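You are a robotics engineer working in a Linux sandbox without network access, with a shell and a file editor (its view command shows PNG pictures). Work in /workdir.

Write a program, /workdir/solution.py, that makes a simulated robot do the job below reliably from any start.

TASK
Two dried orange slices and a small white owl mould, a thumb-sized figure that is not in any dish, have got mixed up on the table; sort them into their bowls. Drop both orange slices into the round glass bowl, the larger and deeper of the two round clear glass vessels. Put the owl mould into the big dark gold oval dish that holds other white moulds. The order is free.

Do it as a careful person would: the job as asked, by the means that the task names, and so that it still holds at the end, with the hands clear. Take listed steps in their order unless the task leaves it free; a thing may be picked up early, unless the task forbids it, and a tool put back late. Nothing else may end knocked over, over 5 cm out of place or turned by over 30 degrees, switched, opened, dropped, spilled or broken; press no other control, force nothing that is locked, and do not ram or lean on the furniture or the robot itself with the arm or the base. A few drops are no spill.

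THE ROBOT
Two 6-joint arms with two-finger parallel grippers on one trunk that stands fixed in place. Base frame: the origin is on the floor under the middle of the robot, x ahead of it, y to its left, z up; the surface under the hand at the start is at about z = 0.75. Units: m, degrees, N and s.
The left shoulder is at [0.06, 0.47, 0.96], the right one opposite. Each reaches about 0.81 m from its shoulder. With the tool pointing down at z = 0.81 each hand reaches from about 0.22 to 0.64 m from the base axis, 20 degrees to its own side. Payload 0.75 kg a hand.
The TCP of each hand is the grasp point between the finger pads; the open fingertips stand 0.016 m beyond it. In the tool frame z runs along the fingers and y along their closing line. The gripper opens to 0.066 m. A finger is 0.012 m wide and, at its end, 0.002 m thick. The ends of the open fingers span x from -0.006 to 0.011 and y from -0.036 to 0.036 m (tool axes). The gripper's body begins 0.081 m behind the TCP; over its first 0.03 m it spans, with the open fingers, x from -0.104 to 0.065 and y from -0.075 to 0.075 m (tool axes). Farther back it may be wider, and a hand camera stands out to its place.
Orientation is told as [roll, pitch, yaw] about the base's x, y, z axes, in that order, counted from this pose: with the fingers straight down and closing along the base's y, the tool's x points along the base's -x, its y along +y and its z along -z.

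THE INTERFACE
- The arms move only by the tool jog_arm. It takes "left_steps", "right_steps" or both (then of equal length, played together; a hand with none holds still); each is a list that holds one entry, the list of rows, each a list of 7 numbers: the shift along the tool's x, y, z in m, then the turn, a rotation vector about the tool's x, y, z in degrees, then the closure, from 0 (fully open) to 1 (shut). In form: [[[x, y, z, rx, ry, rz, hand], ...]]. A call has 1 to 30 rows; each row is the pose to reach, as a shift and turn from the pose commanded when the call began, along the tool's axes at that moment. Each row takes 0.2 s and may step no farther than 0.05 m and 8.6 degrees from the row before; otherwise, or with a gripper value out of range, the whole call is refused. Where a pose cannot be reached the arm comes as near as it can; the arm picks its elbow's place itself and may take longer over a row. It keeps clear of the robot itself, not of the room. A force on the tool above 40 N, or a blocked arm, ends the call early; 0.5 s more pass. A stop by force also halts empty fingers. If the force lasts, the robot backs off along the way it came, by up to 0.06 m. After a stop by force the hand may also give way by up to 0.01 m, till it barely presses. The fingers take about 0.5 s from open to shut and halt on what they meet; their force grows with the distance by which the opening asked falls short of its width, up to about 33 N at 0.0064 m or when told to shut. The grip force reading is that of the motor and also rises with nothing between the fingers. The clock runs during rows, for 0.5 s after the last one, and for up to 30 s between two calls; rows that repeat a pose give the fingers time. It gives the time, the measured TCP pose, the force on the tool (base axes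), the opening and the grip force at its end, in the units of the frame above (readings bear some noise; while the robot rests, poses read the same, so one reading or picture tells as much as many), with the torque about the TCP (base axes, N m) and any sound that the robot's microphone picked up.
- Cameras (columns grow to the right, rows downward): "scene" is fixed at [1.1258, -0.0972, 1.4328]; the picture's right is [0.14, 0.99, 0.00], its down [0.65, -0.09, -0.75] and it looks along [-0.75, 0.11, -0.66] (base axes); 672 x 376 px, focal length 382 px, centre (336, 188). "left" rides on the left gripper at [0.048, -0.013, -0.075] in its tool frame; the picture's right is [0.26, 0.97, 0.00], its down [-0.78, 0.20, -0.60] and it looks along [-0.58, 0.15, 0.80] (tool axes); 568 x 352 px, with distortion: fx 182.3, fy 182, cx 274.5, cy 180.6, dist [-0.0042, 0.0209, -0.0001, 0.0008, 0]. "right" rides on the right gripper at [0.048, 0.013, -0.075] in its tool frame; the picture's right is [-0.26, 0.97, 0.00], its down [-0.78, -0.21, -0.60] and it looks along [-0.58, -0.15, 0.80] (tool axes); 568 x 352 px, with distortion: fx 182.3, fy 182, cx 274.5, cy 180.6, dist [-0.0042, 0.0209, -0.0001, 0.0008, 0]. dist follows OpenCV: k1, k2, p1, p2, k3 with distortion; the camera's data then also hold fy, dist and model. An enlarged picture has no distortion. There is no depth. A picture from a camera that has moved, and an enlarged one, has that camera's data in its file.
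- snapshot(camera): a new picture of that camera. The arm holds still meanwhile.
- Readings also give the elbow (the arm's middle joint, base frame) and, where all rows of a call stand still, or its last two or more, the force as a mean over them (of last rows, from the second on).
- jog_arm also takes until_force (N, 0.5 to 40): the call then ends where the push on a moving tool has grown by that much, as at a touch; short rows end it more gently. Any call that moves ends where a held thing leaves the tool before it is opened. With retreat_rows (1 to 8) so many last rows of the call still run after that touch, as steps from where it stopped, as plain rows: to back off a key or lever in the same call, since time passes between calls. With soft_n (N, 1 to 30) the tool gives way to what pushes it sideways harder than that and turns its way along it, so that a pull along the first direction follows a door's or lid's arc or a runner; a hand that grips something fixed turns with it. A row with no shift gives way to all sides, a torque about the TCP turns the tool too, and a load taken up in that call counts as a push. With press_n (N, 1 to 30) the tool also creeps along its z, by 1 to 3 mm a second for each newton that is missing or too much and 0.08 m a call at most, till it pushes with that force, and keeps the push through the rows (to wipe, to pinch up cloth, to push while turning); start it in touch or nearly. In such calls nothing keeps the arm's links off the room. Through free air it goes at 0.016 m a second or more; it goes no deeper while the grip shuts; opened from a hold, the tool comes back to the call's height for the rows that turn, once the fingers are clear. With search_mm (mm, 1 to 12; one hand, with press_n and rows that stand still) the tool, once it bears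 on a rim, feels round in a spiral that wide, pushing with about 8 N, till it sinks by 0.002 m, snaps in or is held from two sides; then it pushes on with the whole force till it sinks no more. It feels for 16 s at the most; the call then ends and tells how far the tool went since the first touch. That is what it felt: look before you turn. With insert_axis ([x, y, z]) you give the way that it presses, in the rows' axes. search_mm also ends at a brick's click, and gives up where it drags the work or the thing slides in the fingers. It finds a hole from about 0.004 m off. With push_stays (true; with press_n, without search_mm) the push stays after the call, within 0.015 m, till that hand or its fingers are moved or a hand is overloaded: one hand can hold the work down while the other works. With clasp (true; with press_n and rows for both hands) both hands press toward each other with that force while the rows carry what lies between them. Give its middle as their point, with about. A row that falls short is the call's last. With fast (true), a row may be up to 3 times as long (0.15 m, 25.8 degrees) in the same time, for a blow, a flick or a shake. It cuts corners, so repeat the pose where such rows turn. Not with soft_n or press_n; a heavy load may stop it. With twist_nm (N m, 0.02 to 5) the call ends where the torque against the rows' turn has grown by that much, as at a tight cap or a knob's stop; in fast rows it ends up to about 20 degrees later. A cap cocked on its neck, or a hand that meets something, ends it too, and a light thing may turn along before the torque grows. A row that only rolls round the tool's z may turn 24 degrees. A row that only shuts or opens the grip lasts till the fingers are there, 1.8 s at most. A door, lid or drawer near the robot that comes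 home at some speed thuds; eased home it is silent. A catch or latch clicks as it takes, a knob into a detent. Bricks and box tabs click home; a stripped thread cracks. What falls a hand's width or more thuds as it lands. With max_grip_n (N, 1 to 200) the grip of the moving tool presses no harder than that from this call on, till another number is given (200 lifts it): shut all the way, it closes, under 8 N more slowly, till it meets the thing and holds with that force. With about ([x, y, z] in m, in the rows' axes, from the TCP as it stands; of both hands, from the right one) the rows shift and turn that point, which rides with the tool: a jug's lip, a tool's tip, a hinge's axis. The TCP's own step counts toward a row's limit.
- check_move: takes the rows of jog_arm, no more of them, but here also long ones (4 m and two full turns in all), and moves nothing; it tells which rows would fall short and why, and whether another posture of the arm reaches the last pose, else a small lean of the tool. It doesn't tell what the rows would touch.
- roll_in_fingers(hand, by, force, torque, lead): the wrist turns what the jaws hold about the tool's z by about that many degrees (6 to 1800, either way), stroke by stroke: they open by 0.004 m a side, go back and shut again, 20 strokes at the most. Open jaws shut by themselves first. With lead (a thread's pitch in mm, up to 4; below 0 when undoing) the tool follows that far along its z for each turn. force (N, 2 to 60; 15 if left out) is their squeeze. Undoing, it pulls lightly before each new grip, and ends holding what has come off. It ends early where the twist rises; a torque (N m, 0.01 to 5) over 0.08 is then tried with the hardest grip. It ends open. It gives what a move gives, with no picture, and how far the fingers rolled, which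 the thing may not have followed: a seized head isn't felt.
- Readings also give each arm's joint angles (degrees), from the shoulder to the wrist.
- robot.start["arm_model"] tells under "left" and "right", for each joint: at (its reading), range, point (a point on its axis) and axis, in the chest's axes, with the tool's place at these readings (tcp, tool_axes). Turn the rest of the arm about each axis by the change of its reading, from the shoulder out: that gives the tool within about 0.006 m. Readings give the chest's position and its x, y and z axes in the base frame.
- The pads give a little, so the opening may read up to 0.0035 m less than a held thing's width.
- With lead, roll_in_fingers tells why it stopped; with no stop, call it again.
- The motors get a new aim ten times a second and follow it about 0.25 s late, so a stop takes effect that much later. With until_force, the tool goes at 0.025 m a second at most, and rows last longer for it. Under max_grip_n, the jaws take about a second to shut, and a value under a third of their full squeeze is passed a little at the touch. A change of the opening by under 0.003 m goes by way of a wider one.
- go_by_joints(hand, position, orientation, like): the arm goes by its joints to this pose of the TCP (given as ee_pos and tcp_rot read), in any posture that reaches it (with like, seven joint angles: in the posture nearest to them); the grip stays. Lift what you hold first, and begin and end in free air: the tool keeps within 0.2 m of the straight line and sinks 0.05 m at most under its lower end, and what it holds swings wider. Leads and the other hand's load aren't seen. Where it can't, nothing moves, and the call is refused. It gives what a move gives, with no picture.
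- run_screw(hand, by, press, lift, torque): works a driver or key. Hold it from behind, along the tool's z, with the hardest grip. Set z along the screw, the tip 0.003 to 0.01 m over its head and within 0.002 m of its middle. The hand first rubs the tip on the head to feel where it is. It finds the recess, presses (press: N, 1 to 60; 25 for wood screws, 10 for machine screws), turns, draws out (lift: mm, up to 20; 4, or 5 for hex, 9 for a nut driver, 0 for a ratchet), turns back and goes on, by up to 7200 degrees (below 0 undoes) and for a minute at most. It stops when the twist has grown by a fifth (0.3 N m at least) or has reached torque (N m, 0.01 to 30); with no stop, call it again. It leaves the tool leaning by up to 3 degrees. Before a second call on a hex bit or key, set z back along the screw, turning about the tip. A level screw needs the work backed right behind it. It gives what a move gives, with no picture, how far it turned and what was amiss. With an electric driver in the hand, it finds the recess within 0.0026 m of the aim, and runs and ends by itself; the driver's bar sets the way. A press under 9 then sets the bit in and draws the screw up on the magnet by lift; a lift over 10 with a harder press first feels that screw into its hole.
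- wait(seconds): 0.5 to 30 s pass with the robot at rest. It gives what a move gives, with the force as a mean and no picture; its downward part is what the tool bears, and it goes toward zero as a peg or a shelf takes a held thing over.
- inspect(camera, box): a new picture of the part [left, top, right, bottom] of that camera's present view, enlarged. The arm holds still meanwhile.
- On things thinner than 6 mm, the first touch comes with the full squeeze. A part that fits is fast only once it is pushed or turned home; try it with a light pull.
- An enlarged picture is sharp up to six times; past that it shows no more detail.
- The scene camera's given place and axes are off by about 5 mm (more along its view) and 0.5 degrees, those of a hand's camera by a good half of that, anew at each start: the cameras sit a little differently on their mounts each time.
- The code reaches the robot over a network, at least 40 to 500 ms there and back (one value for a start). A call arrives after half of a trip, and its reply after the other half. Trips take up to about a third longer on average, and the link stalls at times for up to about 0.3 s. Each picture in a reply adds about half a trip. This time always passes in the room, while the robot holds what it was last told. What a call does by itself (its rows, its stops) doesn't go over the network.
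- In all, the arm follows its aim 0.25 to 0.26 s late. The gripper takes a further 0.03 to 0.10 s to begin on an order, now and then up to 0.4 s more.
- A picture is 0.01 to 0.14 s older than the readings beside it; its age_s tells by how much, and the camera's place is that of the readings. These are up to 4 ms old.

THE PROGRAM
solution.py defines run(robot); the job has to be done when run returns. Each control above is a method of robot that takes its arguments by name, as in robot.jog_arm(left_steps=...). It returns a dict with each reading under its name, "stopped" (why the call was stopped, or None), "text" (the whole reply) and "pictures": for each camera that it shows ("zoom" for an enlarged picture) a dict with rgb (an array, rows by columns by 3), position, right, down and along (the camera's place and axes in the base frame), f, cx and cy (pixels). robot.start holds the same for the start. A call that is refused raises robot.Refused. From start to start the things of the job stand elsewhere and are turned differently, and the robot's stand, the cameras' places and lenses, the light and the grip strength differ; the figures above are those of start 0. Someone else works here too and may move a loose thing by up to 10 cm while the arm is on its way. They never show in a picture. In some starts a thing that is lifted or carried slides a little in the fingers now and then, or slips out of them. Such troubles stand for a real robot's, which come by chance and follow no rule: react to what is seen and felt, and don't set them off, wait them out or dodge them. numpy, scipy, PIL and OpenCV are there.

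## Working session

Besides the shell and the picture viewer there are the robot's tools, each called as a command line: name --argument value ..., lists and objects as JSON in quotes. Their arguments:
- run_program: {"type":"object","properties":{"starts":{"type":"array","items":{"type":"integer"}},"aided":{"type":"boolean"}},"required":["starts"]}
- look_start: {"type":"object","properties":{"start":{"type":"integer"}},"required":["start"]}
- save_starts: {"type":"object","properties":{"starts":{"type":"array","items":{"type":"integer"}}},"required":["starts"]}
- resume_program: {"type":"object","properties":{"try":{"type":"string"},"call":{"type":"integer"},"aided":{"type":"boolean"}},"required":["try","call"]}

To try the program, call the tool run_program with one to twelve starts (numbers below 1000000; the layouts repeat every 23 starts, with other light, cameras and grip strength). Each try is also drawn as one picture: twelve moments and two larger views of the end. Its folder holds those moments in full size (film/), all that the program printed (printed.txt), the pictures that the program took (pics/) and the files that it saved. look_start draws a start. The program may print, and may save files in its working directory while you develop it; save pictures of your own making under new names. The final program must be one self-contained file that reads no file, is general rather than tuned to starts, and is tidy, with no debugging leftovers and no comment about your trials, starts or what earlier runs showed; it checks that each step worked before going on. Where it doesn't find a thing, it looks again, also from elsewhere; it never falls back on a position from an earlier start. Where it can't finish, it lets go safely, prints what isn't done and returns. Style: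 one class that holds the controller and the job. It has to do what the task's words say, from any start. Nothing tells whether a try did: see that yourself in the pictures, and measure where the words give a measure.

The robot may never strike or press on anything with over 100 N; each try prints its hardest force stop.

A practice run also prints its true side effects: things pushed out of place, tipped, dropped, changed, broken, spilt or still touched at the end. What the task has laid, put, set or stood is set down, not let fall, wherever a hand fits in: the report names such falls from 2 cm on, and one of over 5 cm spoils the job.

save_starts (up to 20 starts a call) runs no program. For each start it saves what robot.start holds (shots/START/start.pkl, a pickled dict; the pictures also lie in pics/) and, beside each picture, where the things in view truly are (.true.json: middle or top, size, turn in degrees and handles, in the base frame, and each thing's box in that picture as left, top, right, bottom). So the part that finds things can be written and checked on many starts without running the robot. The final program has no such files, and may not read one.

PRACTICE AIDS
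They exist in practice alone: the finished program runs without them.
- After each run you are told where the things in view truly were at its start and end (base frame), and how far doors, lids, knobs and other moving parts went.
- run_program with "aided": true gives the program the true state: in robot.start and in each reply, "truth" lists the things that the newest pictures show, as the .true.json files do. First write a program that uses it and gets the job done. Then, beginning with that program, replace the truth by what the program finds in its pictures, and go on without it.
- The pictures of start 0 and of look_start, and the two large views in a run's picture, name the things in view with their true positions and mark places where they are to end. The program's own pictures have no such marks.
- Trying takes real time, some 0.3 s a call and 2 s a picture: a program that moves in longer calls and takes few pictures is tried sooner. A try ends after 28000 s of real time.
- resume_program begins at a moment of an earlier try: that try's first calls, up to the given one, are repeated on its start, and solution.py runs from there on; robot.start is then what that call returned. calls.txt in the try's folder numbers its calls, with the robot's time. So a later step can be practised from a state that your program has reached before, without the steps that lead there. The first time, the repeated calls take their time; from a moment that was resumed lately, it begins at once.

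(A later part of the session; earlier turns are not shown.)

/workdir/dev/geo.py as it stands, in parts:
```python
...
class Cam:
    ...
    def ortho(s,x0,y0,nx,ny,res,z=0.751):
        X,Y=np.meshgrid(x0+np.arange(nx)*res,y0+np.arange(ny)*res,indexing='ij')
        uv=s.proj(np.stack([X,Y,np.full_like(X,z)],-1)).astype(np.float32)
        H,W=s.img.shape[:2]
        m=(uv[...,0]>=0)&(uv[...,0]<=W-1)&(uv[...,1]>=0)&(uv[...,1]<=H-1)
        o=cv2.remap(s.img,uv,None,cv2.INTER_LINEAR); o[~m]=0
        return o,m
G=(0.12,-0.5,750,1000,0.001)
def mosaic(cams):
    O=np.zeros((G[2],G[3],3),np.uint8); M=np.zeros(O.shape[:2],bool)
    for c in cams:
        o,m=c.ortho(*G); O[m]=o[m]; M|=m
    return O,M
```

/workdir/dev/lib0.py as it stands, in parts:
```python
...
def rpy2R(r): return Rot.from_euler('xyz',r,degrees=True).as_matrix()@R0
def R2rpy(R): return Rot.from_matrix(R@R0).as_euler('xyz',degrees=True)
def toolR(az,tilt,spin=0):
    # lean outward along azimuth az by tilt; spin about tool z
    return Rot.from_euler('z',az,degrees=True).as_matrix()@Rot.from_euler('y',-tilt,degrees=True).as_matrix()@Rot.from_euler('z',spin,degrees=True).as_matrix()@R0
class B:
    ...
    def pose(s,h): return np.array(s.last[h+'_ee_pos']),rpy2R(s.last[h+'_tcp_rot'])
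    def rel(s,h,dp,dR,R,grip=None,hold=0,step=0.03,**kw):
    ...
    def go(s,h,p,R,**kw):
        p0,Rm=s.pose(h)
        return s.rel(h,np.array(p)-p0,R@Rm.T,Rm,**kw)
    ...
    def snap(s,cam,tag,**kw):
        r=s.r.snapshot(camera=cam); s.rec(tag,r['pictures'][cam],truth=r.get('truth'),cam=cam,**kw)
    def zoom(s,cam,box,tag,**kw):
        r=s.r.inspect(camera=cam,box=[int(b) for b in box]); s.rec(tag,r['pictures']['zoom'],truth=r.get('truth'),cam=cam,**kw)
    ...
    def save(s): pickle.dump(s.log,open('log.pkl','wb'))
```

View /workdir/dev/a.png

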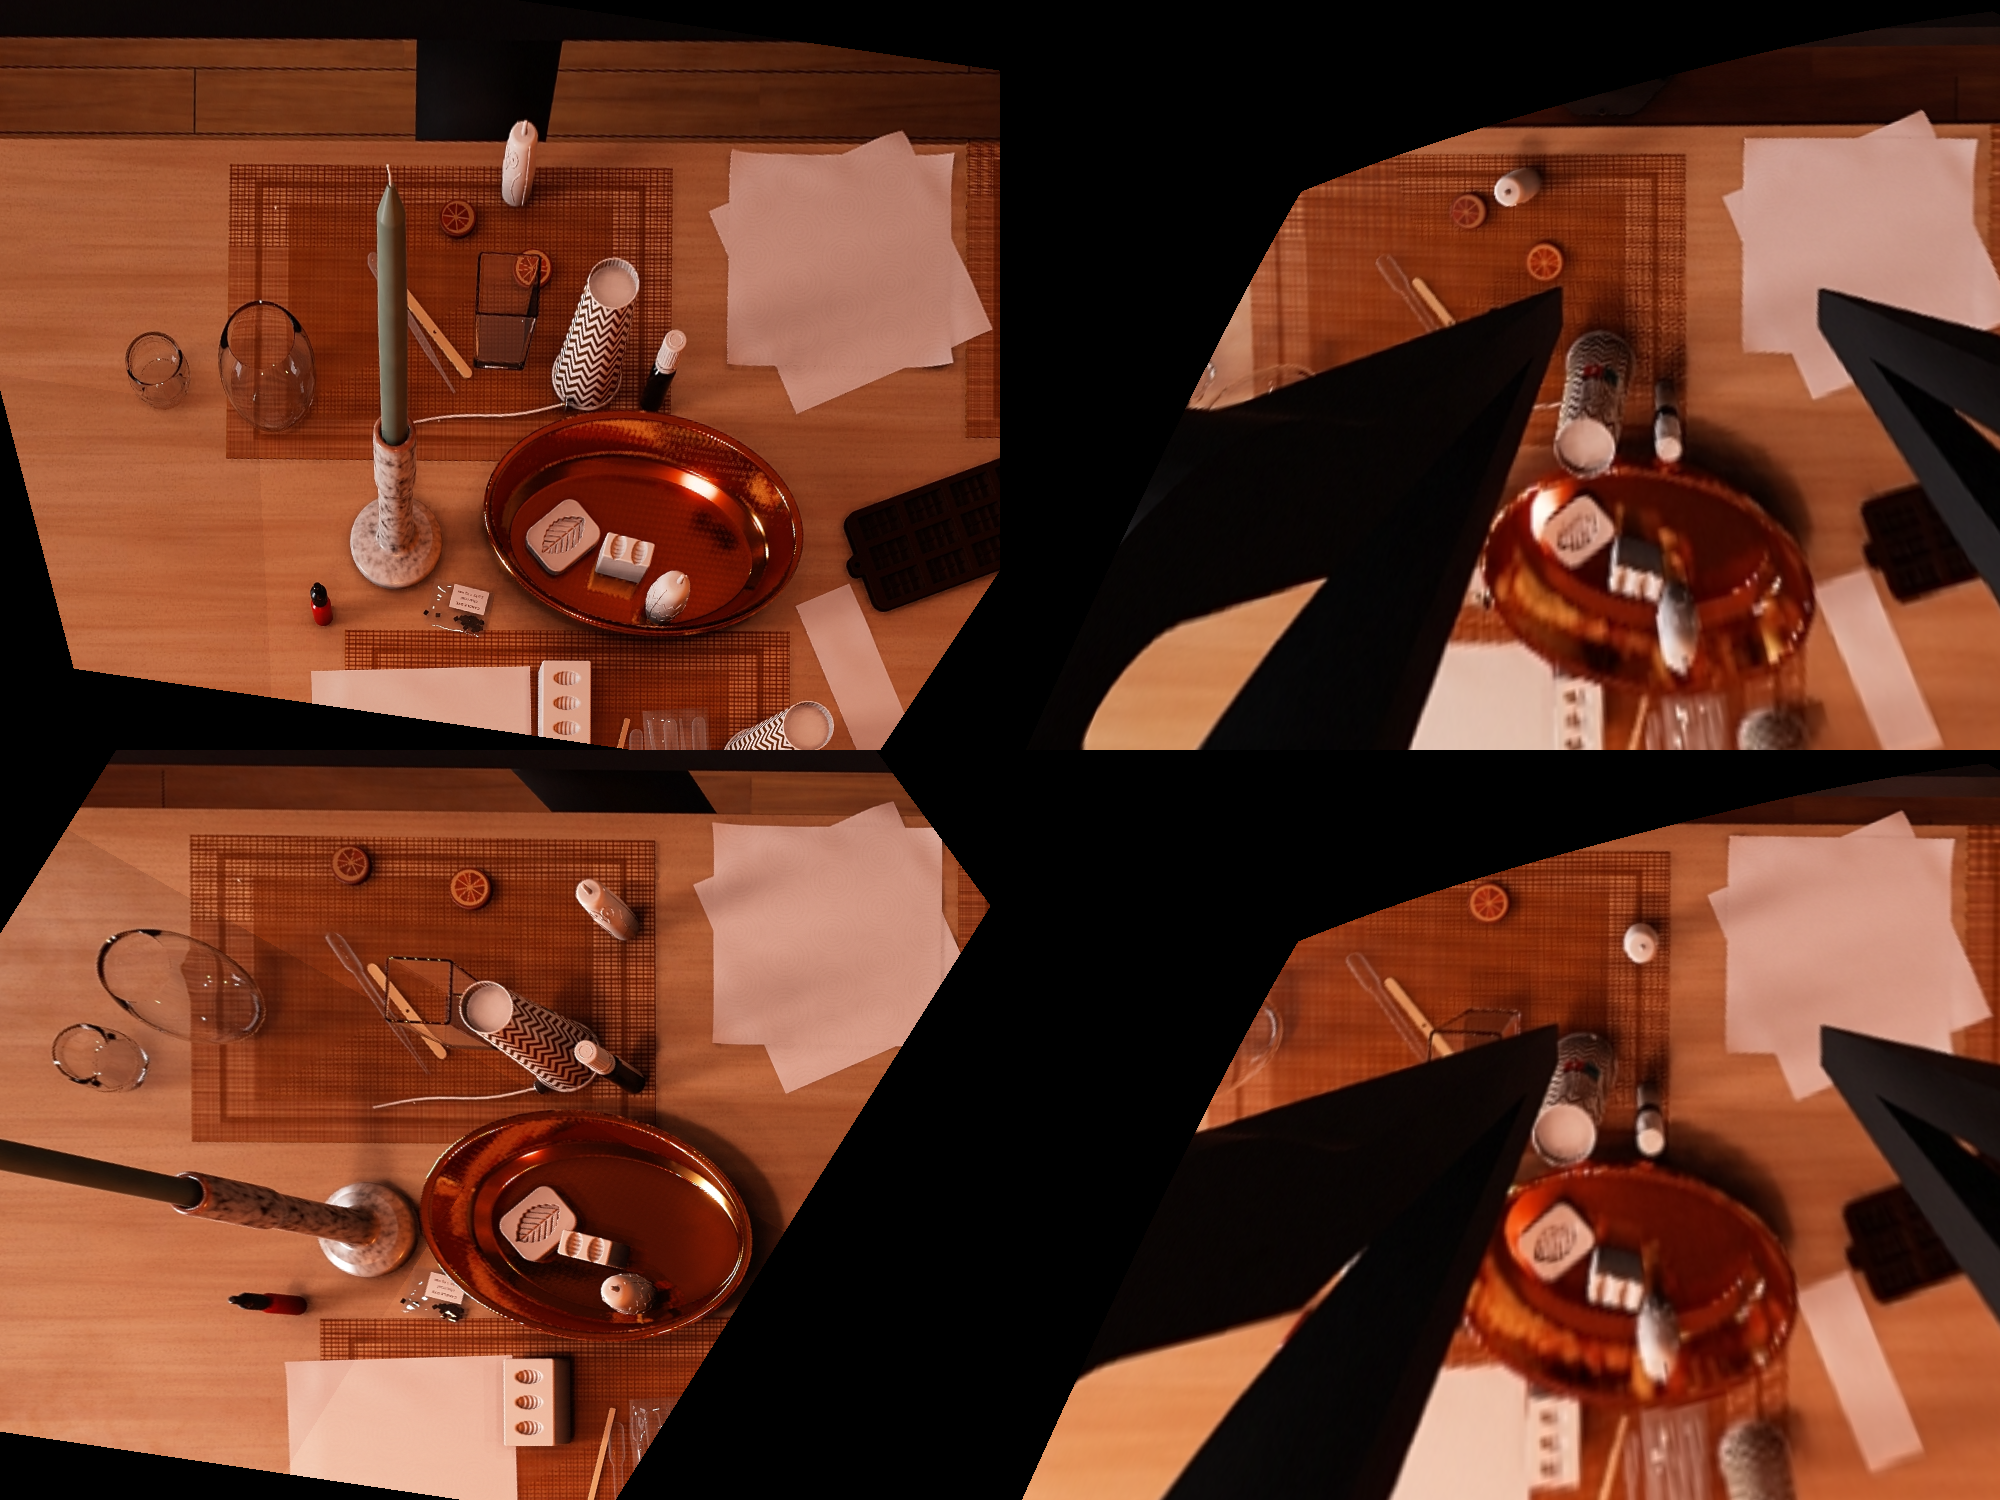

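```bash
cd /workdir; cat >> dev/geo.py <<'E'
from scipy.optimize import least_squares
import copy
def detail(o,m,s1=1.2,s2=8):
    g=np.log(o.astype(np.float32).mean(2)+12)
    w=m.astype(np.float32)
    f=lambda s: cv2.GaussianBlur(g*w,(0,0),s)/np.maximum(cv2.GaussianBlur(w,(0,0),s),1e-3)
    d=(f(s1)-f(s2))*w
    return np.tanh(d/0.1)
def moved(c,x):
    d=copy.copy(c); d.pos=c.pos+x[:3]; d.R=Rot.from_rotvec(x[3:]).as_matrix()@c.R; return d
def matches(c,D,M,search,half=24,stride=20,dmax=0.5):
    o,m=c.ortho(*G)
    m=m&(o.max(2)>45)
    m=cv2.erode(m.astype(np.uint8),np.ones((7,7),np.uint8))>0
    d=detail(o,m)
    A=[];Bq=[]
    for i in range(half+search,G[2]-half-search,stride):
        for j in range(half+search,G[3]-half-search,stride):
            P=np.array([G[0]+i*G[4],G[1]+j*G[4],0.751])
            if np.linalg.norm(P-c.pos)>dmax or not M[i,j]: continue
            if m[i-half:i+half+1,j-half:j+half+1].mean()<0.95: continue
            t=d[i-half:i+half+1,j-half:j+half+1]
            r=cv2.matchTemplate(D[i-half-search:i+half+search+1,j-half-search:j+half+search+1],t,cv2.TM_CCOEFF_NORMED)
            _,v,_,(b,a)=cv2.minMaxLoc(r)
            if v<0.45 or min(a,b)<1 or max(a,b)>=2*search: continue
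            da=(r[a+1,b]-r[a-1,b])/(2*(2*v-r[a+1,b]-r[a-1,b])+1e-9); db=(r[a,b+1]-r[a,b-1])/(2*(2*v-r[a,b+1]-r[a,b-1])+1e-9)
            A.append(P);Bq.append(P+[(a+da-search)*G[4],(b+db-search)*G[4],0])
    return np.array(A),np.array(Bq)
def register(c0,D,M):
    c=c0
    for search,tol in((40,0.003),(8,0.0015),(4,0.001)):
        A,Bq=matches(c,D,M,search)
        if len(A)<8: return None,0,0
        H,inl=cv2.findHomography(A[:,:2]*1000,Bq[:,:2]*1000,cv2.RANSAC,tol*1000,maxIters=5000); inl=inl.ravel()>0
        rays=(A[inl]-c.pos)@c.R; T=Bq[inl]
        def res(x):
            d=moved(c0,x); r=rays@d.R.T
            P=d.pos+r*((0.751-d.pos[2])/r[:,2])[:,None]
            return np.r_[((P-T)[:,:2]/0.0005).ravel(),x[:3]/0.02,x[3:]/0.1]
        s=least_squares(res,np.zeros(6),loss='soft_l1')
        c=moved(c0,s.x)
    return c,inl.sum(),len(A)
E
cat > dev/t1.py <<'E'
import sys; sys.path.insert(0,'dev')
from geo import *
from lib0 import *
np.set_printoptions(precision=1,suppress=True,linewidth=200)
for s in (0,3,13):
    L=pickle.load(open(f'runs/004_start{s}/log.pkl','rb'))
    O,M=mosaic([Cam(e['pic']) for e in L if e['tag']=='tile'])
    D=detail(O,M)
    for e in L:
        if e['tag']!='view': continue
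        c0=Cam(e['pic']); t=time.time()
        c,n,N=register(c0,D,M)
        h=e['cam']; st=e['state']
        if c is None: print(h,'fail'); continue
        p=np.array(st[h+'_ee_pos']);R=rpy2R(st[h+'_tcp_rot'])
        dR=c.R@c0.R.T; pt=c.pos+dR@(p-c0.pos)
        rv=Rot.from_matrix(dR).as_rotvec(degrees=True)
        print(s,h,n,N,'tcp err base',(pt-p)*1000,'rot base',rv,'rot tool',R.T@rv,np.array(st[h+'_joint angles'])[[0,1,3,4,5,6]],round(time.time()-t,1))
E
python3 dev/t1.py
```

```text
0 left 116 156 tcp err base [ 7.6 -6.2 -4.6] rot base [-1.2 -1.3 -0.8] rot tool [ 1.2 -1.3  0.8] [53.3  6.7 88.8 -0.3 84.5 53.3] 0.9
0 left 115 140 tcp err base [ 7.3 -5.4 -4. ] rot base [-1.4 -1.1 -0.7] rot tool [ 1.4 -1.1  0.7] [57.2 16.5 75.9 -0.4 87.6 57.2] 1.0
0 left 85 141 tcp err base [ 7.2 -4.9 -4.2] rot base [-1.3 -1.1 -0.7] rot tool [ 1.3 -1.1  0.7] [53.1 21.6 68.   0.1 90.6 52.8] 1.0
0 left 115 133 tcp err base [ 5.9 -6.  -3.2] rot base [-1.2 -1.4 -0.9] rot tool [ 1.2 -1.4  0.9] [52.9 23.1 78.1  0.1 78.7 53. ] 0.9
0 left 79 89 tcp err base [ 6.5 -6.7 -3. ] rot base [-1.1 -1.1 -0.9] rot tool [ 1.1 -1.1  0.9] [52.8 25.5 84.8  0.1 69.5 53. ] 0.9
0 left 97 117 tcp err base [ 6.6 -6.2 -3.4] rot base [-1.2 -1.2 -0.9] rot tool [ 1.1 -1.3  0.9] [52.8 24.9 81.1  0.1 76.7 52.6] 0.9
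0 left 87 125 tcp err base [ 6.3 -7.  -4.3] rot base [-0.8 -1.6 -0.9] rot tool [-0.5 -1.7  0.8] [52.8 22.7 79.4 -0.2 78.2  8.1] 1.0
0 left 80 101 tcp err base [ 7.8 -6.2 -3.9] rot base [-1.2 -1.4 -0.8] rot tool [-1.4 -1.2  0.8] [ 52.9  22.6  79.3   0.   77.8 -37. ] 1.0
0 left 103 141 tcp err base [ 4.6 -6.  -4.2] rot base [-1.4 -1.7 -0.9] rot tool [ 2.2 -0.2  0.9] [52.9 22.5 79.2  0.  78.  97.2] 1.0
0 left 41 76 tcp err base [ 0.1 -4.4 -6.8] rot base [-2.  -1.9  0.1] rot tool [-0.6 -2.7 -0.1] [62.9 35.6 55.4 -0.2 87.7  3.6] 0.9
0 left 51 85 tcp err base [ 5.3 -4.2 -2.3] rot base [-1.8 -1.1 -0.7] rot tool [ 0.1 -2.1  0.7] [62.3 40.2 56.2 -0.6 68.3  1.7] 1.0
0 left 86 123 tcp err base [ 2.1 -4.8 -1.9] rot base [-2.1 -1.8 -0.6] rot tool [-0.2 -2.7  0.7] [65.1 45.9 51.6 -3.3 53.7  6.5] 1.1
0 left 80 93 tcp err base [ 5.  -7.3 -4.6] rot base [-0.1 -2.1 -0.9] rot tool [-1.  -1.9  0.9] [34.8 27.2 76.1  1.1 77.6  4.5] 0.9
0 left 82 128 tcp err base [11.4 -8.4 -2.8] rot base [-0.9 -0.5 -0.8] rot tool [ 0.6 -0.9  0.8] [ 54.7  -2.  112.8  -0.9  69.2  25.1] 0.9
0 right 139 197 tcp err base [ 7.9  3.2 -5.7] rot base [-0.7 -1.6  2.7] rot tool [ 0.7 -1.6 -2.7] [53.1  7.7 88.1 -0.4 84.3 52.9] 1.1
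0 right 142 214 tcp err base [ 8.7  2.1 -3.9] rot base [-0.4 -1.5  2.5] rot tool [ 0.4 -1.5 -2.5] [57.1 16.4 75.8 -0.2 87.9 56.9] 1.2
0 right 131 204 tcp err base [ 6.   2.6 -4.7] rot base [-0.6 -1.9  2.6] rot tool [ 0.6 -1.9 -2.6] [53.2 21.7 67.7 -0.1 90.8 53.1] 1.2
0 right 145 198 tcp err base [ 7.8  2.4 -2.4] rot base [-0.5 -1.5  2.8] rot tool [ 0.5 -1.5 -2.8] [53.1 22.8 78.3 -0.1 78.6 53. ] 1.1
0 right 93 140 tcp err base [ 6.5  2.9 -4.3] rot base [-0.9 -1.7  3.1] rot tool [ 0.9 -1.6 -3.1] [52.5 25.2 85.   0.5 69.6 52.4] 1.0
0 right 116 170 tcp err base [ 6.9  2.7 -5.7] rot base [-0.9 -1.7  3. ] rot tool [ 1.  -1.8 -2.9] [52.7 25.1 80.5  0.3 77.  52.7] 1.0
0 right 46 84 tcp err base [ 6.5  4.  -4.1] rot base [-1.  -1.7  2.4] rot tool [ 1.9 -0.6 -2.4] [53.1 22.6 79.6 -0.5 77.9  8.5] 0.8
0 right 81 141 tcp err base [ 7.2  1.2 -4.5] rot base [-0.3 -1.6  2.5] rot tool [ 1.5  0.3 -2.6] [ 53.   22.3  79.5   0.1  77.7 -37.1] 0.9
0 right 69 106 tcp err base [ 6.7  3.8 -5.1] rot base [-1.  -1.7  2.7] rot tool [-0.5 -1.9 -2.7] [52.9 22.2 79.2  0.  77.9 97.4] 1.0
0 right 66 116 tcp err base [ 8.8  1.2 -2.8] rot base [-0.1 -1.4  2.5] rot tool [ 1.2 -0.6 -2.5] [62.8 35.9 56.  -0.3 87.1  3.4] 1.1
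0 right 68 112 tcp err base [ 7.7  1.6 -2. ] rot base [-0.6 -2.   2.5] rot tool [ 1.3 -0.5 -2.9] [62.1 41.3 55.  -0.4 69.7  2. ] 1.0
0 right 56 124 tcp err base [ 8.1  1.3 -3.6] rot base [-0.4 -2.5  2.3] rot tool [ 0.9 -0.9 -3.2] [65.2 45.6 50.8 -3.4 54.   6.5] 0.9
0 right 84 137 tcp err base [ 6.2  2.6 -1.9] rot base [-1.  -0.9  2.7] rot tool [ 1.3 -0.2 -2.7] [34.8 26.6 76.9  1.  77.1  4.3] 1.2
0 right 140 163 tcp err base [10.4  4.7 -4.8] rot base [-0.8 -1.2  3. ] rot tool [ 1.3 -0.7 -3. ] [ 55.   -2.2 113.4  -0.7  68.7  25.3] 0.9
3 left 136 189 tcp err base [ 1.4 -9.9  0.6] rot base [-1.5  3.1  1.9] rot tool [ 1.5  3.1 -1.9] [53.3  7.2 88.6  0.  84.1 53.2] 1.0
3 left 126 158 tcp err base [ 2.8 -8.9  0.3] rot base [-1.2  3.3  1.7] rot tool [ 1.2  3.3 -1.6] [57.3 16.7 75.5 -0.4 88.2 57.3] 1.0
3 left 120 169 tcp err base [ 2.6 -8.4  0.5] rot base [-1.5  3.1  1.5] rot tool [ 1.5  3.1 -1.5] [53.2 21.5 68.3  0.  90.6 53. ] 1.1
3 left 120 168 tcp err base [ 2.9 -8.3  0.8] rot base [-1.5  3.   2.2] rot tool [ 1.5  2.9 -2.3] [52.7 22.8 78.2  0.  78.4 52.5] 0.9
3 left 89 111 tcp err base [ 3.9 -8.   1.2] rot base [-1.4  2.9  2.8] rot tool [ 1.4  2.9 -2.8] [52.8 25.6 84.9  0.3 69.5 52.6] 0.9
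3 left 114 147 tcp err base [ 3.  -8.5  1.1] rot base [-1.4  2.9  2.5] rot tool [ 1.5  3.  -2.4] [52.7 24.6 81.1  0.3 76.6 52.8] 1.0
3 left 153 197 tcp err base [ 3.5 -8.2  1. ] rot base [-1.2  2.9  2.3] rot tool [ 2.9  1.2 -2.3] [52.9 23.2 78.9 -0.2 78.3  8.4] 1.0
3 left 97 133 tcp err base [ 5.  -7.4 -0.2] rot base [-1.4  2.8  2.3] rot tool [ 2.8 -1.4 -2.3] [ 53.   22.5  79.   -0.1  78.  -37.2] 1.1
3 left 93 165 tcp err base [ 3.4 -9.9  0.8] rot base [-1.5  3.   2.3] rot tool [-1.   3.2 -2.4] [52.9 22.3 79.5  0.1 77.5 96.9] 1.0
3 left 119 152 tcp err base [ 4.6 -6.9 -0.4] rot base [-0.6  2.9  1.7] rot tool [ 2.8  1.  -1.8] [62.8 35.5 56.6 -0.2 87.   3.5] 1.2
3 left 105 143 tcp err base [ 6.8 -4.3 -1.3] rot base [-0.8  3.1  2.1] rot tool [ 2.5  0.8 -2.8] [62.1 41.3 54.8 -0.5 70.   1.7] 1.2
3 left 93 146 tcp err base [10.8 -2.3 -2. ] rot base [-0.7  3.3  2.2] rot tool [ 1.6  1.1 -3.5] [65.3 45.5 51.4 -3.5 53.4  6.8] 1.2
3 left 106 118 tcp err base [ 2.  -8.7  2.5] rot base [-2.4  2.1  2.3] rot tool [ 3.2  0.6 -2.2] [34.6 27.  76.5  1.1 77.5  4.1] 0.9
3 left 88 109 tcp err base [  3.  -10.7   0.7] rot base [-1.   3.2  2.8] rot tool [ 2.4  2.3 -2.9] [ 55.1  -2.1 112.6  -0.8  68.9  25.5] 0.8
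3 right 173 243 tcp err base [ 9.3 -8.3 -3. ] rot base [-1.5 -0.7  1.3] rot tool [ 1.4 -0.7 -1.3] [53.3  7.5 88.1 -0.6 84.4 53.3] 1.0
3 right 165 249 tcp err base [ 9.  -8.5 -3.4] rot base [-1.4 -0.7  1.3] rot tool [ 1.4 -0.7 -1.3] [57.1 16.7 75.4 -0.4 88.2 56.9] 1.2
3 right 172 282 tcp err base [ 7.3 -8.5 -3.8] rot base [-1.4 -0.9  1.4] rot tool [ 1.4 -0.9 -1.4] [53.2 21.7 67.9  0.1 90.7 53.1] 1.1
3 right 181 258 tcp err base [ 8.2 -9.  -3. ] rot base [-1.4 -0.8  1.5] rot tool [ 1.4 -0.8 -1.5] [52.8 22.8 78.3  0.2 78.4 52.7] 1.3
3 right 140 216 tcp err base [ 8.9 -9.2 -2.8] rot base [-1.5 -0.7  1.6] rot tool [ 1.5 -0.7 -1.6] [52.8 25.2 85.3  0.2 69.1 52.6] 1.2
3 right 176 242 tcp err base [ 8.5 -9.1 -3.5] rot base [-1.4 -0.8  1.6] rot tool [ 1.5 -0.8 -1.5] [52.7 25.2 81.   0.2 76.7 52.7] 1.2
3 right 129 177 tcp err base [ 7.7 -7.5 -3.3] rot base [-1.6 -0.8  1.5] rot tool [ 1.7  0.5 -1.5] [52.8 22.9 78.7 -0.2 78.7  8.2] 1.1
3 right 131 197 tcp err base [ 4.9 -8.9 -4.2] rot base [-1.1 -1.5  1.3] rot tool [ 1.5  1.1 -1.3] [ 52.9  22.8  78.7  -0.1  78.2 -37.1] 1.1
3 right 122 173 tcp err base [  8.6 -10.   -3.2] rot base [-1.3 -0.7  1.5] rot tool [ 0.4 -1.4 -1.5] [53.  22.5 79.6  0.1 77.4 97.5] 0.9
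3 right 134 194 tcp err base [ 5.1 -9.6 -5.7] rot base [-1.  -1.6  1.2] rot tool [ 1.8  0.1 -1.2] [62.9 34.9 56.7 -0.4 87.1  3.4] 1.0
3 right 74 136 tcp err base [  6.3 -10.   -4.6] rot base [-1.1 -1.2  1.4] rot tool [ 1.2  0.4 -1.7] [62.1 40.9 55.9 -0.5 68.4  1.7] 0.9
3 right 74 137 tcp err base [ 5.7 -9.1 -6.5] rot base [-1.  -1.4  1.1] rot tool [ 1.   0.2 -1.8] [65.2 45.3 51.1 -3.1 54.5  6.7] 1.0
3 right 180 227 tcp err base [ 7.9 -7.3 -1.5] rot base [-1.4 -0.6  1.5] rot tool [ 1.5  0.2 -1.5] [34.8 27.1 76.4  1.  77.1  4.4] 1.4
3 right 160 215 tcp err base [11.3 -8.3 -2.2] rot base [-1.6 -0.5  1.5] rot tool [ 1.6  0.3 -1.5] [ 54.9  -1.9 112.8  -0.9  69.   25.2] 1.2
13 left 137 229 tcp err base [-14.7 -16.3   3.6] rot base [ 0.4 -0.7 -0.2] rot tool [-0.4 -0.7  0.2] [53.3  7.3 88.4 -0.1 84.3 53.1] 0.9
13 left 131 210 tcp err base [-15.7 -19.3   4.4] rot base [ 0.5 -0.7 -0.2] rot tool [-0.5 -0.7  0.2] [57.1 16.4 75.8 -0.2 87.7 56.9] 1.2
13 left 120 192 tcp err base [-16.8 -20.2   3.7] rot base [ 0.7 -1.  -0.1] rot tool [-0.7 -1.   0.1] [53.2 21.3 68.4 -0.1 90.4 53.5] 1.1
13 left 97 152 tcp err base [-13.6 -20.1   2.4] rot base [ 0.6 -0.4 -0.5] rot tool [-0.6 -0.4  0.5] [52.8 22.8 78.4  0.1 78.6 52.6] 1.2
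13 left 75 102 tcp err base [-14.3 -21.    0.6] rot base [ 0.8 -0.7 -0.6] rot tool [-0.8 -0.7  0.5] [52.8 25.7 84.7  0.1 69.8 52.6] 1.0
13 left 90 126 tcp err base [-14.2 -20.2   1.5] rot base [ 0.7 -0.6 -0.5] rot tool [-0.7 -0.6  0.4] [52.8 24.7 80.9  0.1 76.7 52.6] 1.1
13 left 153 191 tcp err base [-12.9 -23.4   4.7] rot base [ 1.2  0.3 -0. ] rot tool [-0.6  1.1  0. ] [52.9 22.9 79.2 -0.2 78.   8.3] 1.2
13 left 148 194 tcp err base [-14.1 -22.5   0.7] rot base [ 0.5  0.3 -0.3] rot tool [0.3 0.5 0.3] [ 53.   22.6  79.1   0.   78.1 -37.2] 1.2
13 left 102 153 tcp err base [-15.6 -17.2   3.2] rot base [ 0.4 -1.   0.1] rot tool [ 0.5 -1.  -0.1] [53.  22.5 79.2 -0.1 77.9 97.5] 1.1
13 left 113 175 tcp err base [-15.2 -24.4   1.4] rot base [ 0.3 -0.   0.2] rot tool [-0.2  0.2 -0.1] [62.8 35.2 56.7 -0.3 86.7  3.9] 1.1
13 left 104 127 tcp err base [-16.1 -27.6   1.9] rot base [0.3 0.2 0.2] rot tool [-0.   0.4 -0.2] [62.2 41.3 54.9 -0.3 70.   1.4] 1.0
13 left 97 125 tcp err base [-18.3 -30.9   5.4] rot base [0.7 0.1 0.4] rot tool [-0.4  0.7 -0.2] [65.1 45.3 51.5 -3.2 53.3  6.2] 1.1
13 left 58 85 tcp err base [-10.2 -20.5   2.1] rot base [1.4 0.7 0.1] rot tool [-0.8  1.3 -0.1] [35.  26.5 77.1  0.9 77.4  4.7] 0.9
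13 left 123 170 tcp err base [-12.1 -18.8   2.9] rot base [ 0.6  0.1 -0.4] rot tool [-0.5  0.4  0.4] [ 54.7  -2.  112.8  -0.7  68.7  25.1] 0.8
13 right 162 219 tcp err base [-13.8 -30.5  13.6] rot base [-1.6  0.7 -0.9] rot tool [1.6 0.7 0.9] [53.3  7.4 88.4 -0.3 84.2 53.1] 1.1
13 right 171 226 tcp err base [-13.6 -29.5  12.7] rot base [-1.5  0.6 -1. ] rot tool [1.5 0.6 1. ] [57.  16.2 76.1 -0.1 87.7 56.7] 1.1
13 right 152 208 tcp err base [-12.2 -28.9  12. ] rot base [-1.5  0.8 -1.1] rot tool [1.5 0.8 1. ] [53.2 21.7 67.7  0.  90.9 53.4] 1.2
13 right 136 191 tcp err base [-14.5 -28.5   9.9] rot base [-1.6  0.7 -0.8] rot tool [1.6 0.7 0.7] [52.9 23.  78.7  0.  78.  52.8] 1.2
13 right 124 174 tcp err base [-17.2 -27.4   8.1] rot base [-1.8  0.4 -0.6] rot tool [1.8 0.4 0.5] [52.8 25.2 84.9  0.  69.6 52.6] 1.3
13 right 147 200 tcp err base [-16.4 -28.    8.9] rot base [-1.8  0.3 -0.6] rot tool [1.8 0.3 0.7] [52.7 24.8 80.5  0.4 77.2 52.7] 1.2
13 right 98 143 tcp err base [-18.3 -30.4   6.1] rot base [-1.7 -0.6 -0.9] rot tool [1.7 0.8 0.9] [52.8 22.8 79.4 -0.1 77.9  8.3] 1.1
13 right 97 168 tcp err base [-18.3 -32.5   4.6] rot base [-1.3 -1.2 -0.9] rot tool [1.2 1.3 0.8] [ 52.9  22.5  79.4  -0.2  77.8 -36.7] 1.2
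13 right 108 157 tcp err base [-16.6 -24.6   5.9] rot base [-2.3 -0.1 -0.5] rot tool [ 1.6 -1.7  0.4] [53.  22.4 79.4  0.3 77.7 96.6] 1.2
13 right 135 183 tcp err base [-18.6 -29.9   6.3] rot base [-1.2 -0.9 -1. ] rot tool [1.4 0.6 0.9] [62.7 35.7 56.1 -0.4 87.2  3.7] 1.2
13 right 78 141 tcp err base [-17.9 -27.    1.6] rot base [-1.  -0.9 -0.7] rot tool [1.4 0.4 0.4] [62.2 40.9 55.5 -0.5 69.4  1.8] 1.1
13 right 56 126 tcp err base [-17.1 -20.7   2.6] rot base [-1.9 -0.6 -0.5] rot tool [ 1.5  1.3 -0.3] [65.3 45.4 51.5 -3.6 53.1  6.7] 1.2
13 right 86 118 tcp err base [-16.5 -32.7   9.5] rot base [-1.7  0.5 -0.3] rot tool [1.2 1.3 0.3] [34.9 26.7 76.5  0.9 77.5  4.6] 1.3
13 right 97 123 tcp err base [-20.2 -39.7   9.8] rot base [-0.6 -0.1  0.1] rot tool [ 0.5  0.2 -0.1] [ 54.5  -1.8 112.8  -0.5  69.   24.4] 1.3
```

```bash
cd /workdir; cat > dev/kin.py <<'E'
class Kin:
    J=[0,1,3,4,5,6]
    def __init__(s,m,chest):
        s.at=np.radians(np.array(m['at'])[s.J]); s.range=np.radians(np.array(m['range'])[s.J])
        s.point=np.array(m['point'])[s.J]+chest; a=np.array(m['axis'])[s.J]; s.axis=a/np.linalg.norm(a,axis=1)[:,None]
        s.tcp=np.array(m['tcp'])+chest; s.axes=Rot.from_matrix(np.array(m['tool_axes']).T).as_matrix()
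    def fk(s,q,jac=False):
        R=np.eye(3);t=np.zeros(3);A=[];P=[]
        for a,p,d in zip(s.axis,s.point,q-s.at):
            A.append(R@a);P.append(R@p+t)
            r=cv2.Rodrigues(a*d)[0]; t=R@(p-r@p)+t; R=R@r
        p=R@s.tcp+t
        if not jac: return p,R@s.axes
        A=np.array(A)
        return p,R@s.axes,np.r_[np.cross(A,p-np.array(P)).T,A.T]
    def ik(s,p,R,q):
        q=q.copy()
        for _ in range(60):
            pp,RR,J=s.fk(q,True)
            e=np.r_[p-pp,cv2.Rodrigues(R@RR.T)[0].ravel()]
            if np.abs(e).max()<1e-6: break
            dq=np.linalg.solve(J.T@J+1e-6*np.eye(6),J.T@e)
            q+=dq*min(1,0.3/np.abs(dq).max())
        return q
E
cat dev/lib0.py dev/kin.py > solution.py; cat >> solution.py <<'E'
def run(robot):
    b=B(robot); h='right'
    np.set_printoptions(precision=2,suppress=True,linewidth=200)
    k=Kin(robot.start['arm_model'][h],np.array(robot.start['chest position']))
    b.go('left',[0.25,0.45,1.08],toolR(0,0))
    pc=np.array([0.33,-0.15,1.0]);Rc=toolR(45,0)
    b.last=robot.go_by_joints(hand=h,position=list(pc),orientation=list(R2rpy(Rc)))
    def pr(tag):
        qm=np.radians(np.array(b.last[h+'_joint angles'])[k.J]); pm,Rm=b.pose(h)
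        qf=k.ik(pm,Rm,qm); qc=k.ik(pc,Rc,qm)
        _,_,J=k.fk(qm,True); W=np.r_[b.last[h+'_ft_force'],b.last[h+'_torque']]
        print(f'{tag:22s}',b.last['time_s'],'q',np.degrees(qf),'fkerr',np.round(np.abs(np.degrees(qf-qm)).max(),2),'cmd-q',np.degrees(qc-qf),'p',(pm-pc)*1000,'tau',J.T@W)
    pr('gbj')
    for i in range(3): b.last=robot.wait(seconds=1); pr('wait')
    def mv(d,step=0.03):
        nonlocal pc
        b.rel(h,np.array(d),np.eye(3),Rc,step=step); pc=pc+d; pr(str(d))
    mv([0,0,-0.05])
    for i in range(3): b.last=robot.wait(seconds=1); pr('wait')
    for i in range(4): mv([0,0,-0.003])
    for i in range(8): mv([0,0,0.005])
    for i in range(3): b.last=robot.wait(seconds=1); pr('wait')
    mv([0,0,0.05])
    for i in range(3): b.last=robot.wait(seconds=1); pr('wait')
    for i in range(8): mv([0,0,-0.005])
    mv([0,0,-0.06],0.005)
    for i in range(8): mv([0.002,-0.002,0])
    for i in range(8): mv([-0.002,0.002,0])
    for i in range(8): mv([0.003,0.003,0])
    for i in range(10): mv([-0.003,-0.003,0])
    # pictures of the fingers
    c=robot.start['pictures']['scene']
    az=np.degrees(np.arctan2(-c['along'][1],-c['along'][0]))
    for a,g in((az,0),(az+90,0),(az+45,0),(az,1)):
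        b.go(h,[0.33,-0.15,0.93],toolR(a,0),grip=g); b.last=robot.wait(seconds=1)
        d=b.pose(h)[0]+[0,0,0.06]-c['position']; u=d@c['right']/(d@c['along'])*c['f']+c['cx']; v=d@c['down']/(d@c['along'])*c['f']+c['cy']
        b.zoom('scene',[u-80,v-45,u+80,v+45],'finger'); b.snap(h,'hand')
    b.save()
E
```

```text
(no output)
```

run_program --starts '[0]'

```text
start 0: the program ran to its end; ended at 92 s after 87 calls; force stops 0; side effects: none; picture: runs/005_start0/film.png
truly, at the start (base frame, m): owl mould middle [0.305, 0.016, 0.779], turned -7.0 degrees; oval dish middle [0.667, 0.134, 0.77], turned -100.0 degrees; dried orange slice middle [0.385, 0.033, 0.753], turned -4.0 degrees; round glass bowl middle [0.523, -0.226, 0.787], turned 76.0 degrees; dried orange slice middle [0.334, -0.043, 0.753], turned 176.0 degrees; tealight glass middle [0.503, -0.34, 0.764], turned -90.0 degrees; taper candle middle [0.663, -0.103, 0.962], turned -90.0 degrees; pipette middle [0.444, -0.088, 0.758], turned 33.0 degrees; paper cup middle [0.492, 0.089, 0.796], turned 108.0 degrees; fragrance bottle cap middle [0.517, 0.154, 0.806], turned -98.0 degrees; wooden wick holder middle [0.448, -0.065, 0.752], turned 38.0 degrees; place mat middle [0.427, -0.051, 0.751], turned -90.0 degrees; square glass middle [0.46, 0.0, 0.78], turned -93.0 degrees; fragrance bottle middle [0.517, 0.154, 0.78], turned -98.0 degrees; candlestick middle [0.663, -0.103, 0.818], turned -60.0 degrees; paper towel middle [0.371, 0.344, 0.751], its own corners [[0.262, 0.233, 0.754], [0.478, 0.231, 0.753], [0.48, 0.456, 0.757], [0.264, 0.458, 0.754]], 100% lying open
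truly, at the end (base frame, m): owl mould middle [0.305, 0.016, 0.779], turned -7.0 degrees; oval dish middle [0.667, 0.134, 0.77], turned -100.0 degrees; dried orange slice middle [0.385, 0.033, 0.753], turned -4.0 degrees; round glass bowl middle [0.523, -0.226, 0.787], turned 76.0 degrees; dried orange slice middle [0.334, -0.043, 0.753], turned 176.0 degrees; pipette middle [0.444, -0.088, 0.758], turned 33.0 degrees; place mat middle [0.427, -0.051, 0.751], turned -90.0 degrees; wooden wick holder middle [0.448, -0.065, 0.752], turned 38.0 degrees; square glass middle [0.46, 0.0, 0.78], turned -93.0 degrees; long candle wick middle [0.532, -0.016, 0.757], turned -85.0 degrees; tealight glass middle [0.503, -0.34, 0.764], turned -90.0 degrees; paper cup middle [0.492, 0.089, 0.796], turned 108.0 degrees; taper candle middle [0.663, -0.103, 0.962], turned -90.0 degrees; candlestick middle [0.663, -0.103, 0.818], turned -60.0 degrees; paper towel middle [0.371, 0.344, 0.751], its own corners [[0.262, 0.233, 0.754], [0.478, 0.231, 0.753], [0.48, 0.456, 0.757], [0.264, 0.458, 0.754]], 100% lying open; paper towel middle [0.381, 0.355, 0.75], its own corners [[0.321, 0.212, 0.75], [0.527, 0.302, 0.75], [0.441, 0.499, 0.752], [0.235, 0.409, 0.748]], 100% lying open
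8 -0.19 -0.82 -0.18  0.12 -0.02] p [-3.5 -2.2 -5.5] tau [0.24 1.83 5.92 0.01 3.16 0.  ]
[0.003, 0.003, 0]      64.0 q [49.68 20.27 88.97  0.19 71.69  4.57] fkerr 0.09 cmd-q [-0.11 -0.14 -0.94 -0.18  0.19 -0.06] p [-3.9 -2.3 -5.7] tau [ 0.16  1.93  5.95  0.06  3.12 -0.01]
[0.003, 0.003, 0]      64.9 q [49.65 21.09 87.85  0.19 72.    4.54] fkerr 0.09 cmd-q [-0.13 -0.18 -1.03 -0.18  0.32 -0.07] p [-4.  -2.2 -6.5] tau [-0.09  1.53  5.9  -0.02  3.3   0.05]
[0.003, 0.003, 0]      65.7 q [49.55 22.02 86.35  0.19 72.56  4.45] fkerr 0.09 cmd-q [-0.08 -0.33 -0.77 -0.18  0.21 -0.02] p [-3.1 -1.8 -6.4] tau [0.43 1.63 5.82 0.16 3.27 0.01]
[-0.003, -0.003, 0]    66.5 q [49.58 22.   86.74  0.11 72.51  4.5 ] fkerr 0.04 cmd-q [-0.06 -1.09  0.08 -0.1  -0.19 -0.03] p [-1.2 -0.2 -8.1] tau [-0.05 -2.01 -3.96  0.02 -1.66  0.02]
[-0.003, -0.003, 0]    67.4 q [49.55 22.02 87.91  0.17 72.11  4.45] fkerr 0.07 cmd-q [ 0.01 -1.89  0.12 -0.17 -0.23  0.06] p [ -1.3  -0.8 -14. ] tau [-0.14 -1.07 -4.88 -0.07 -2.77  0.  ]
[-0.003, -0.003, 0]    68.2 q [49.58 21.65 89.22  0.11 71.67  4.49] fkerr 0.05 cmd-q [ 0.03 -2.29  0.01 -0.11 -0.22  0.07] p [ -1.6  -1.7 -17.5] tau [-0.31 -0.36 -5.53 -0.13 -3.58  0.01]
[-0.003, -0.003, 0]    69.1 q [49.56 20.79 90.36  0.1  71.3   4.47] fkerr 0.1 cmd-q [ 0.09 -2.2   0.05 -0.1  -0.26  0.13] p [ -1.1  -1.9 -16.4] tau [-0.2  -0.11 -5.49 -0.07 -3.63  0.02]
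[-0.003, -0.003, 0]    69.9 q [49.56 20.14 91.47  0.1  70.84  4.48] fkerr 0.07 cmd-q [ 0.14 -2.31  0.11 -0.1  -0.2   0.17] p [ -0.6  -1.8 -16.8] tau [ 0.42 -0.3  -5.4   0.19 -3.42  0.01]
[-0.003, -0.003, 0]    70.8 q [49.59 19.41 92.62  0.1  70.41  4.51] fkerr 0.09 cmd-q [ 0.15 -2.34  0.1  -0.1  -0.16  0.19] p [ -0.5  -1.8 -16.9] tau [ 0.07 -0.4  -5.4  -0.01 -3.37 -0.01]
[-0.003, -0.003, 0]    71.6 q [49.57 18.52 93.77  0.1  70.06  4.49] fkerr 0.08 cmd-q [ 0.22 -2.19  0.09 -0.09 -0.2   0.26] p [ -0.1  -2.2 -15.7] tau [ 0.02 -0.38 -5.32 -0.06 -3.31 -0.05]
[-0.003, -0.003, 0]    72.4 q [49.68 18.01 94.59  0.11 69.84  4.59] fkerr 0.11 cmd-q [ 0.16 -2.43  0.38 -0.1  -0.35  0.2 ] p [  0.1  -1.2 -15.9] tau [-0.5  -0.62 -5.53 -0.22 -3.3   0.02]
[-0.003, -0.003, 0]    73.3 q [49.72 17.2  95.69  0.1  69.46  4.63] fkerr 0.09 cmd-q [ 0.17 -2.37  0.39 -0.1  -0.33  0.21] p [  0.3  -1.1 -15.2] tau [-0.47 -0.33 -5.21 -0.3  -3.2  -0.06]
[-0.003, -0.003, 0]    74.1 q [49.78 16.39 96.87  0.1  69.08  4.69] fkerr 0.09 cmd-q [ 0.16 -2.3   0.3  -0.1  -0.3   0.2 ] p [  0.   -1.3 -15. ] tau [-0.27 -0.56 -5.55 -0.18 -3.33 -0.05]
```

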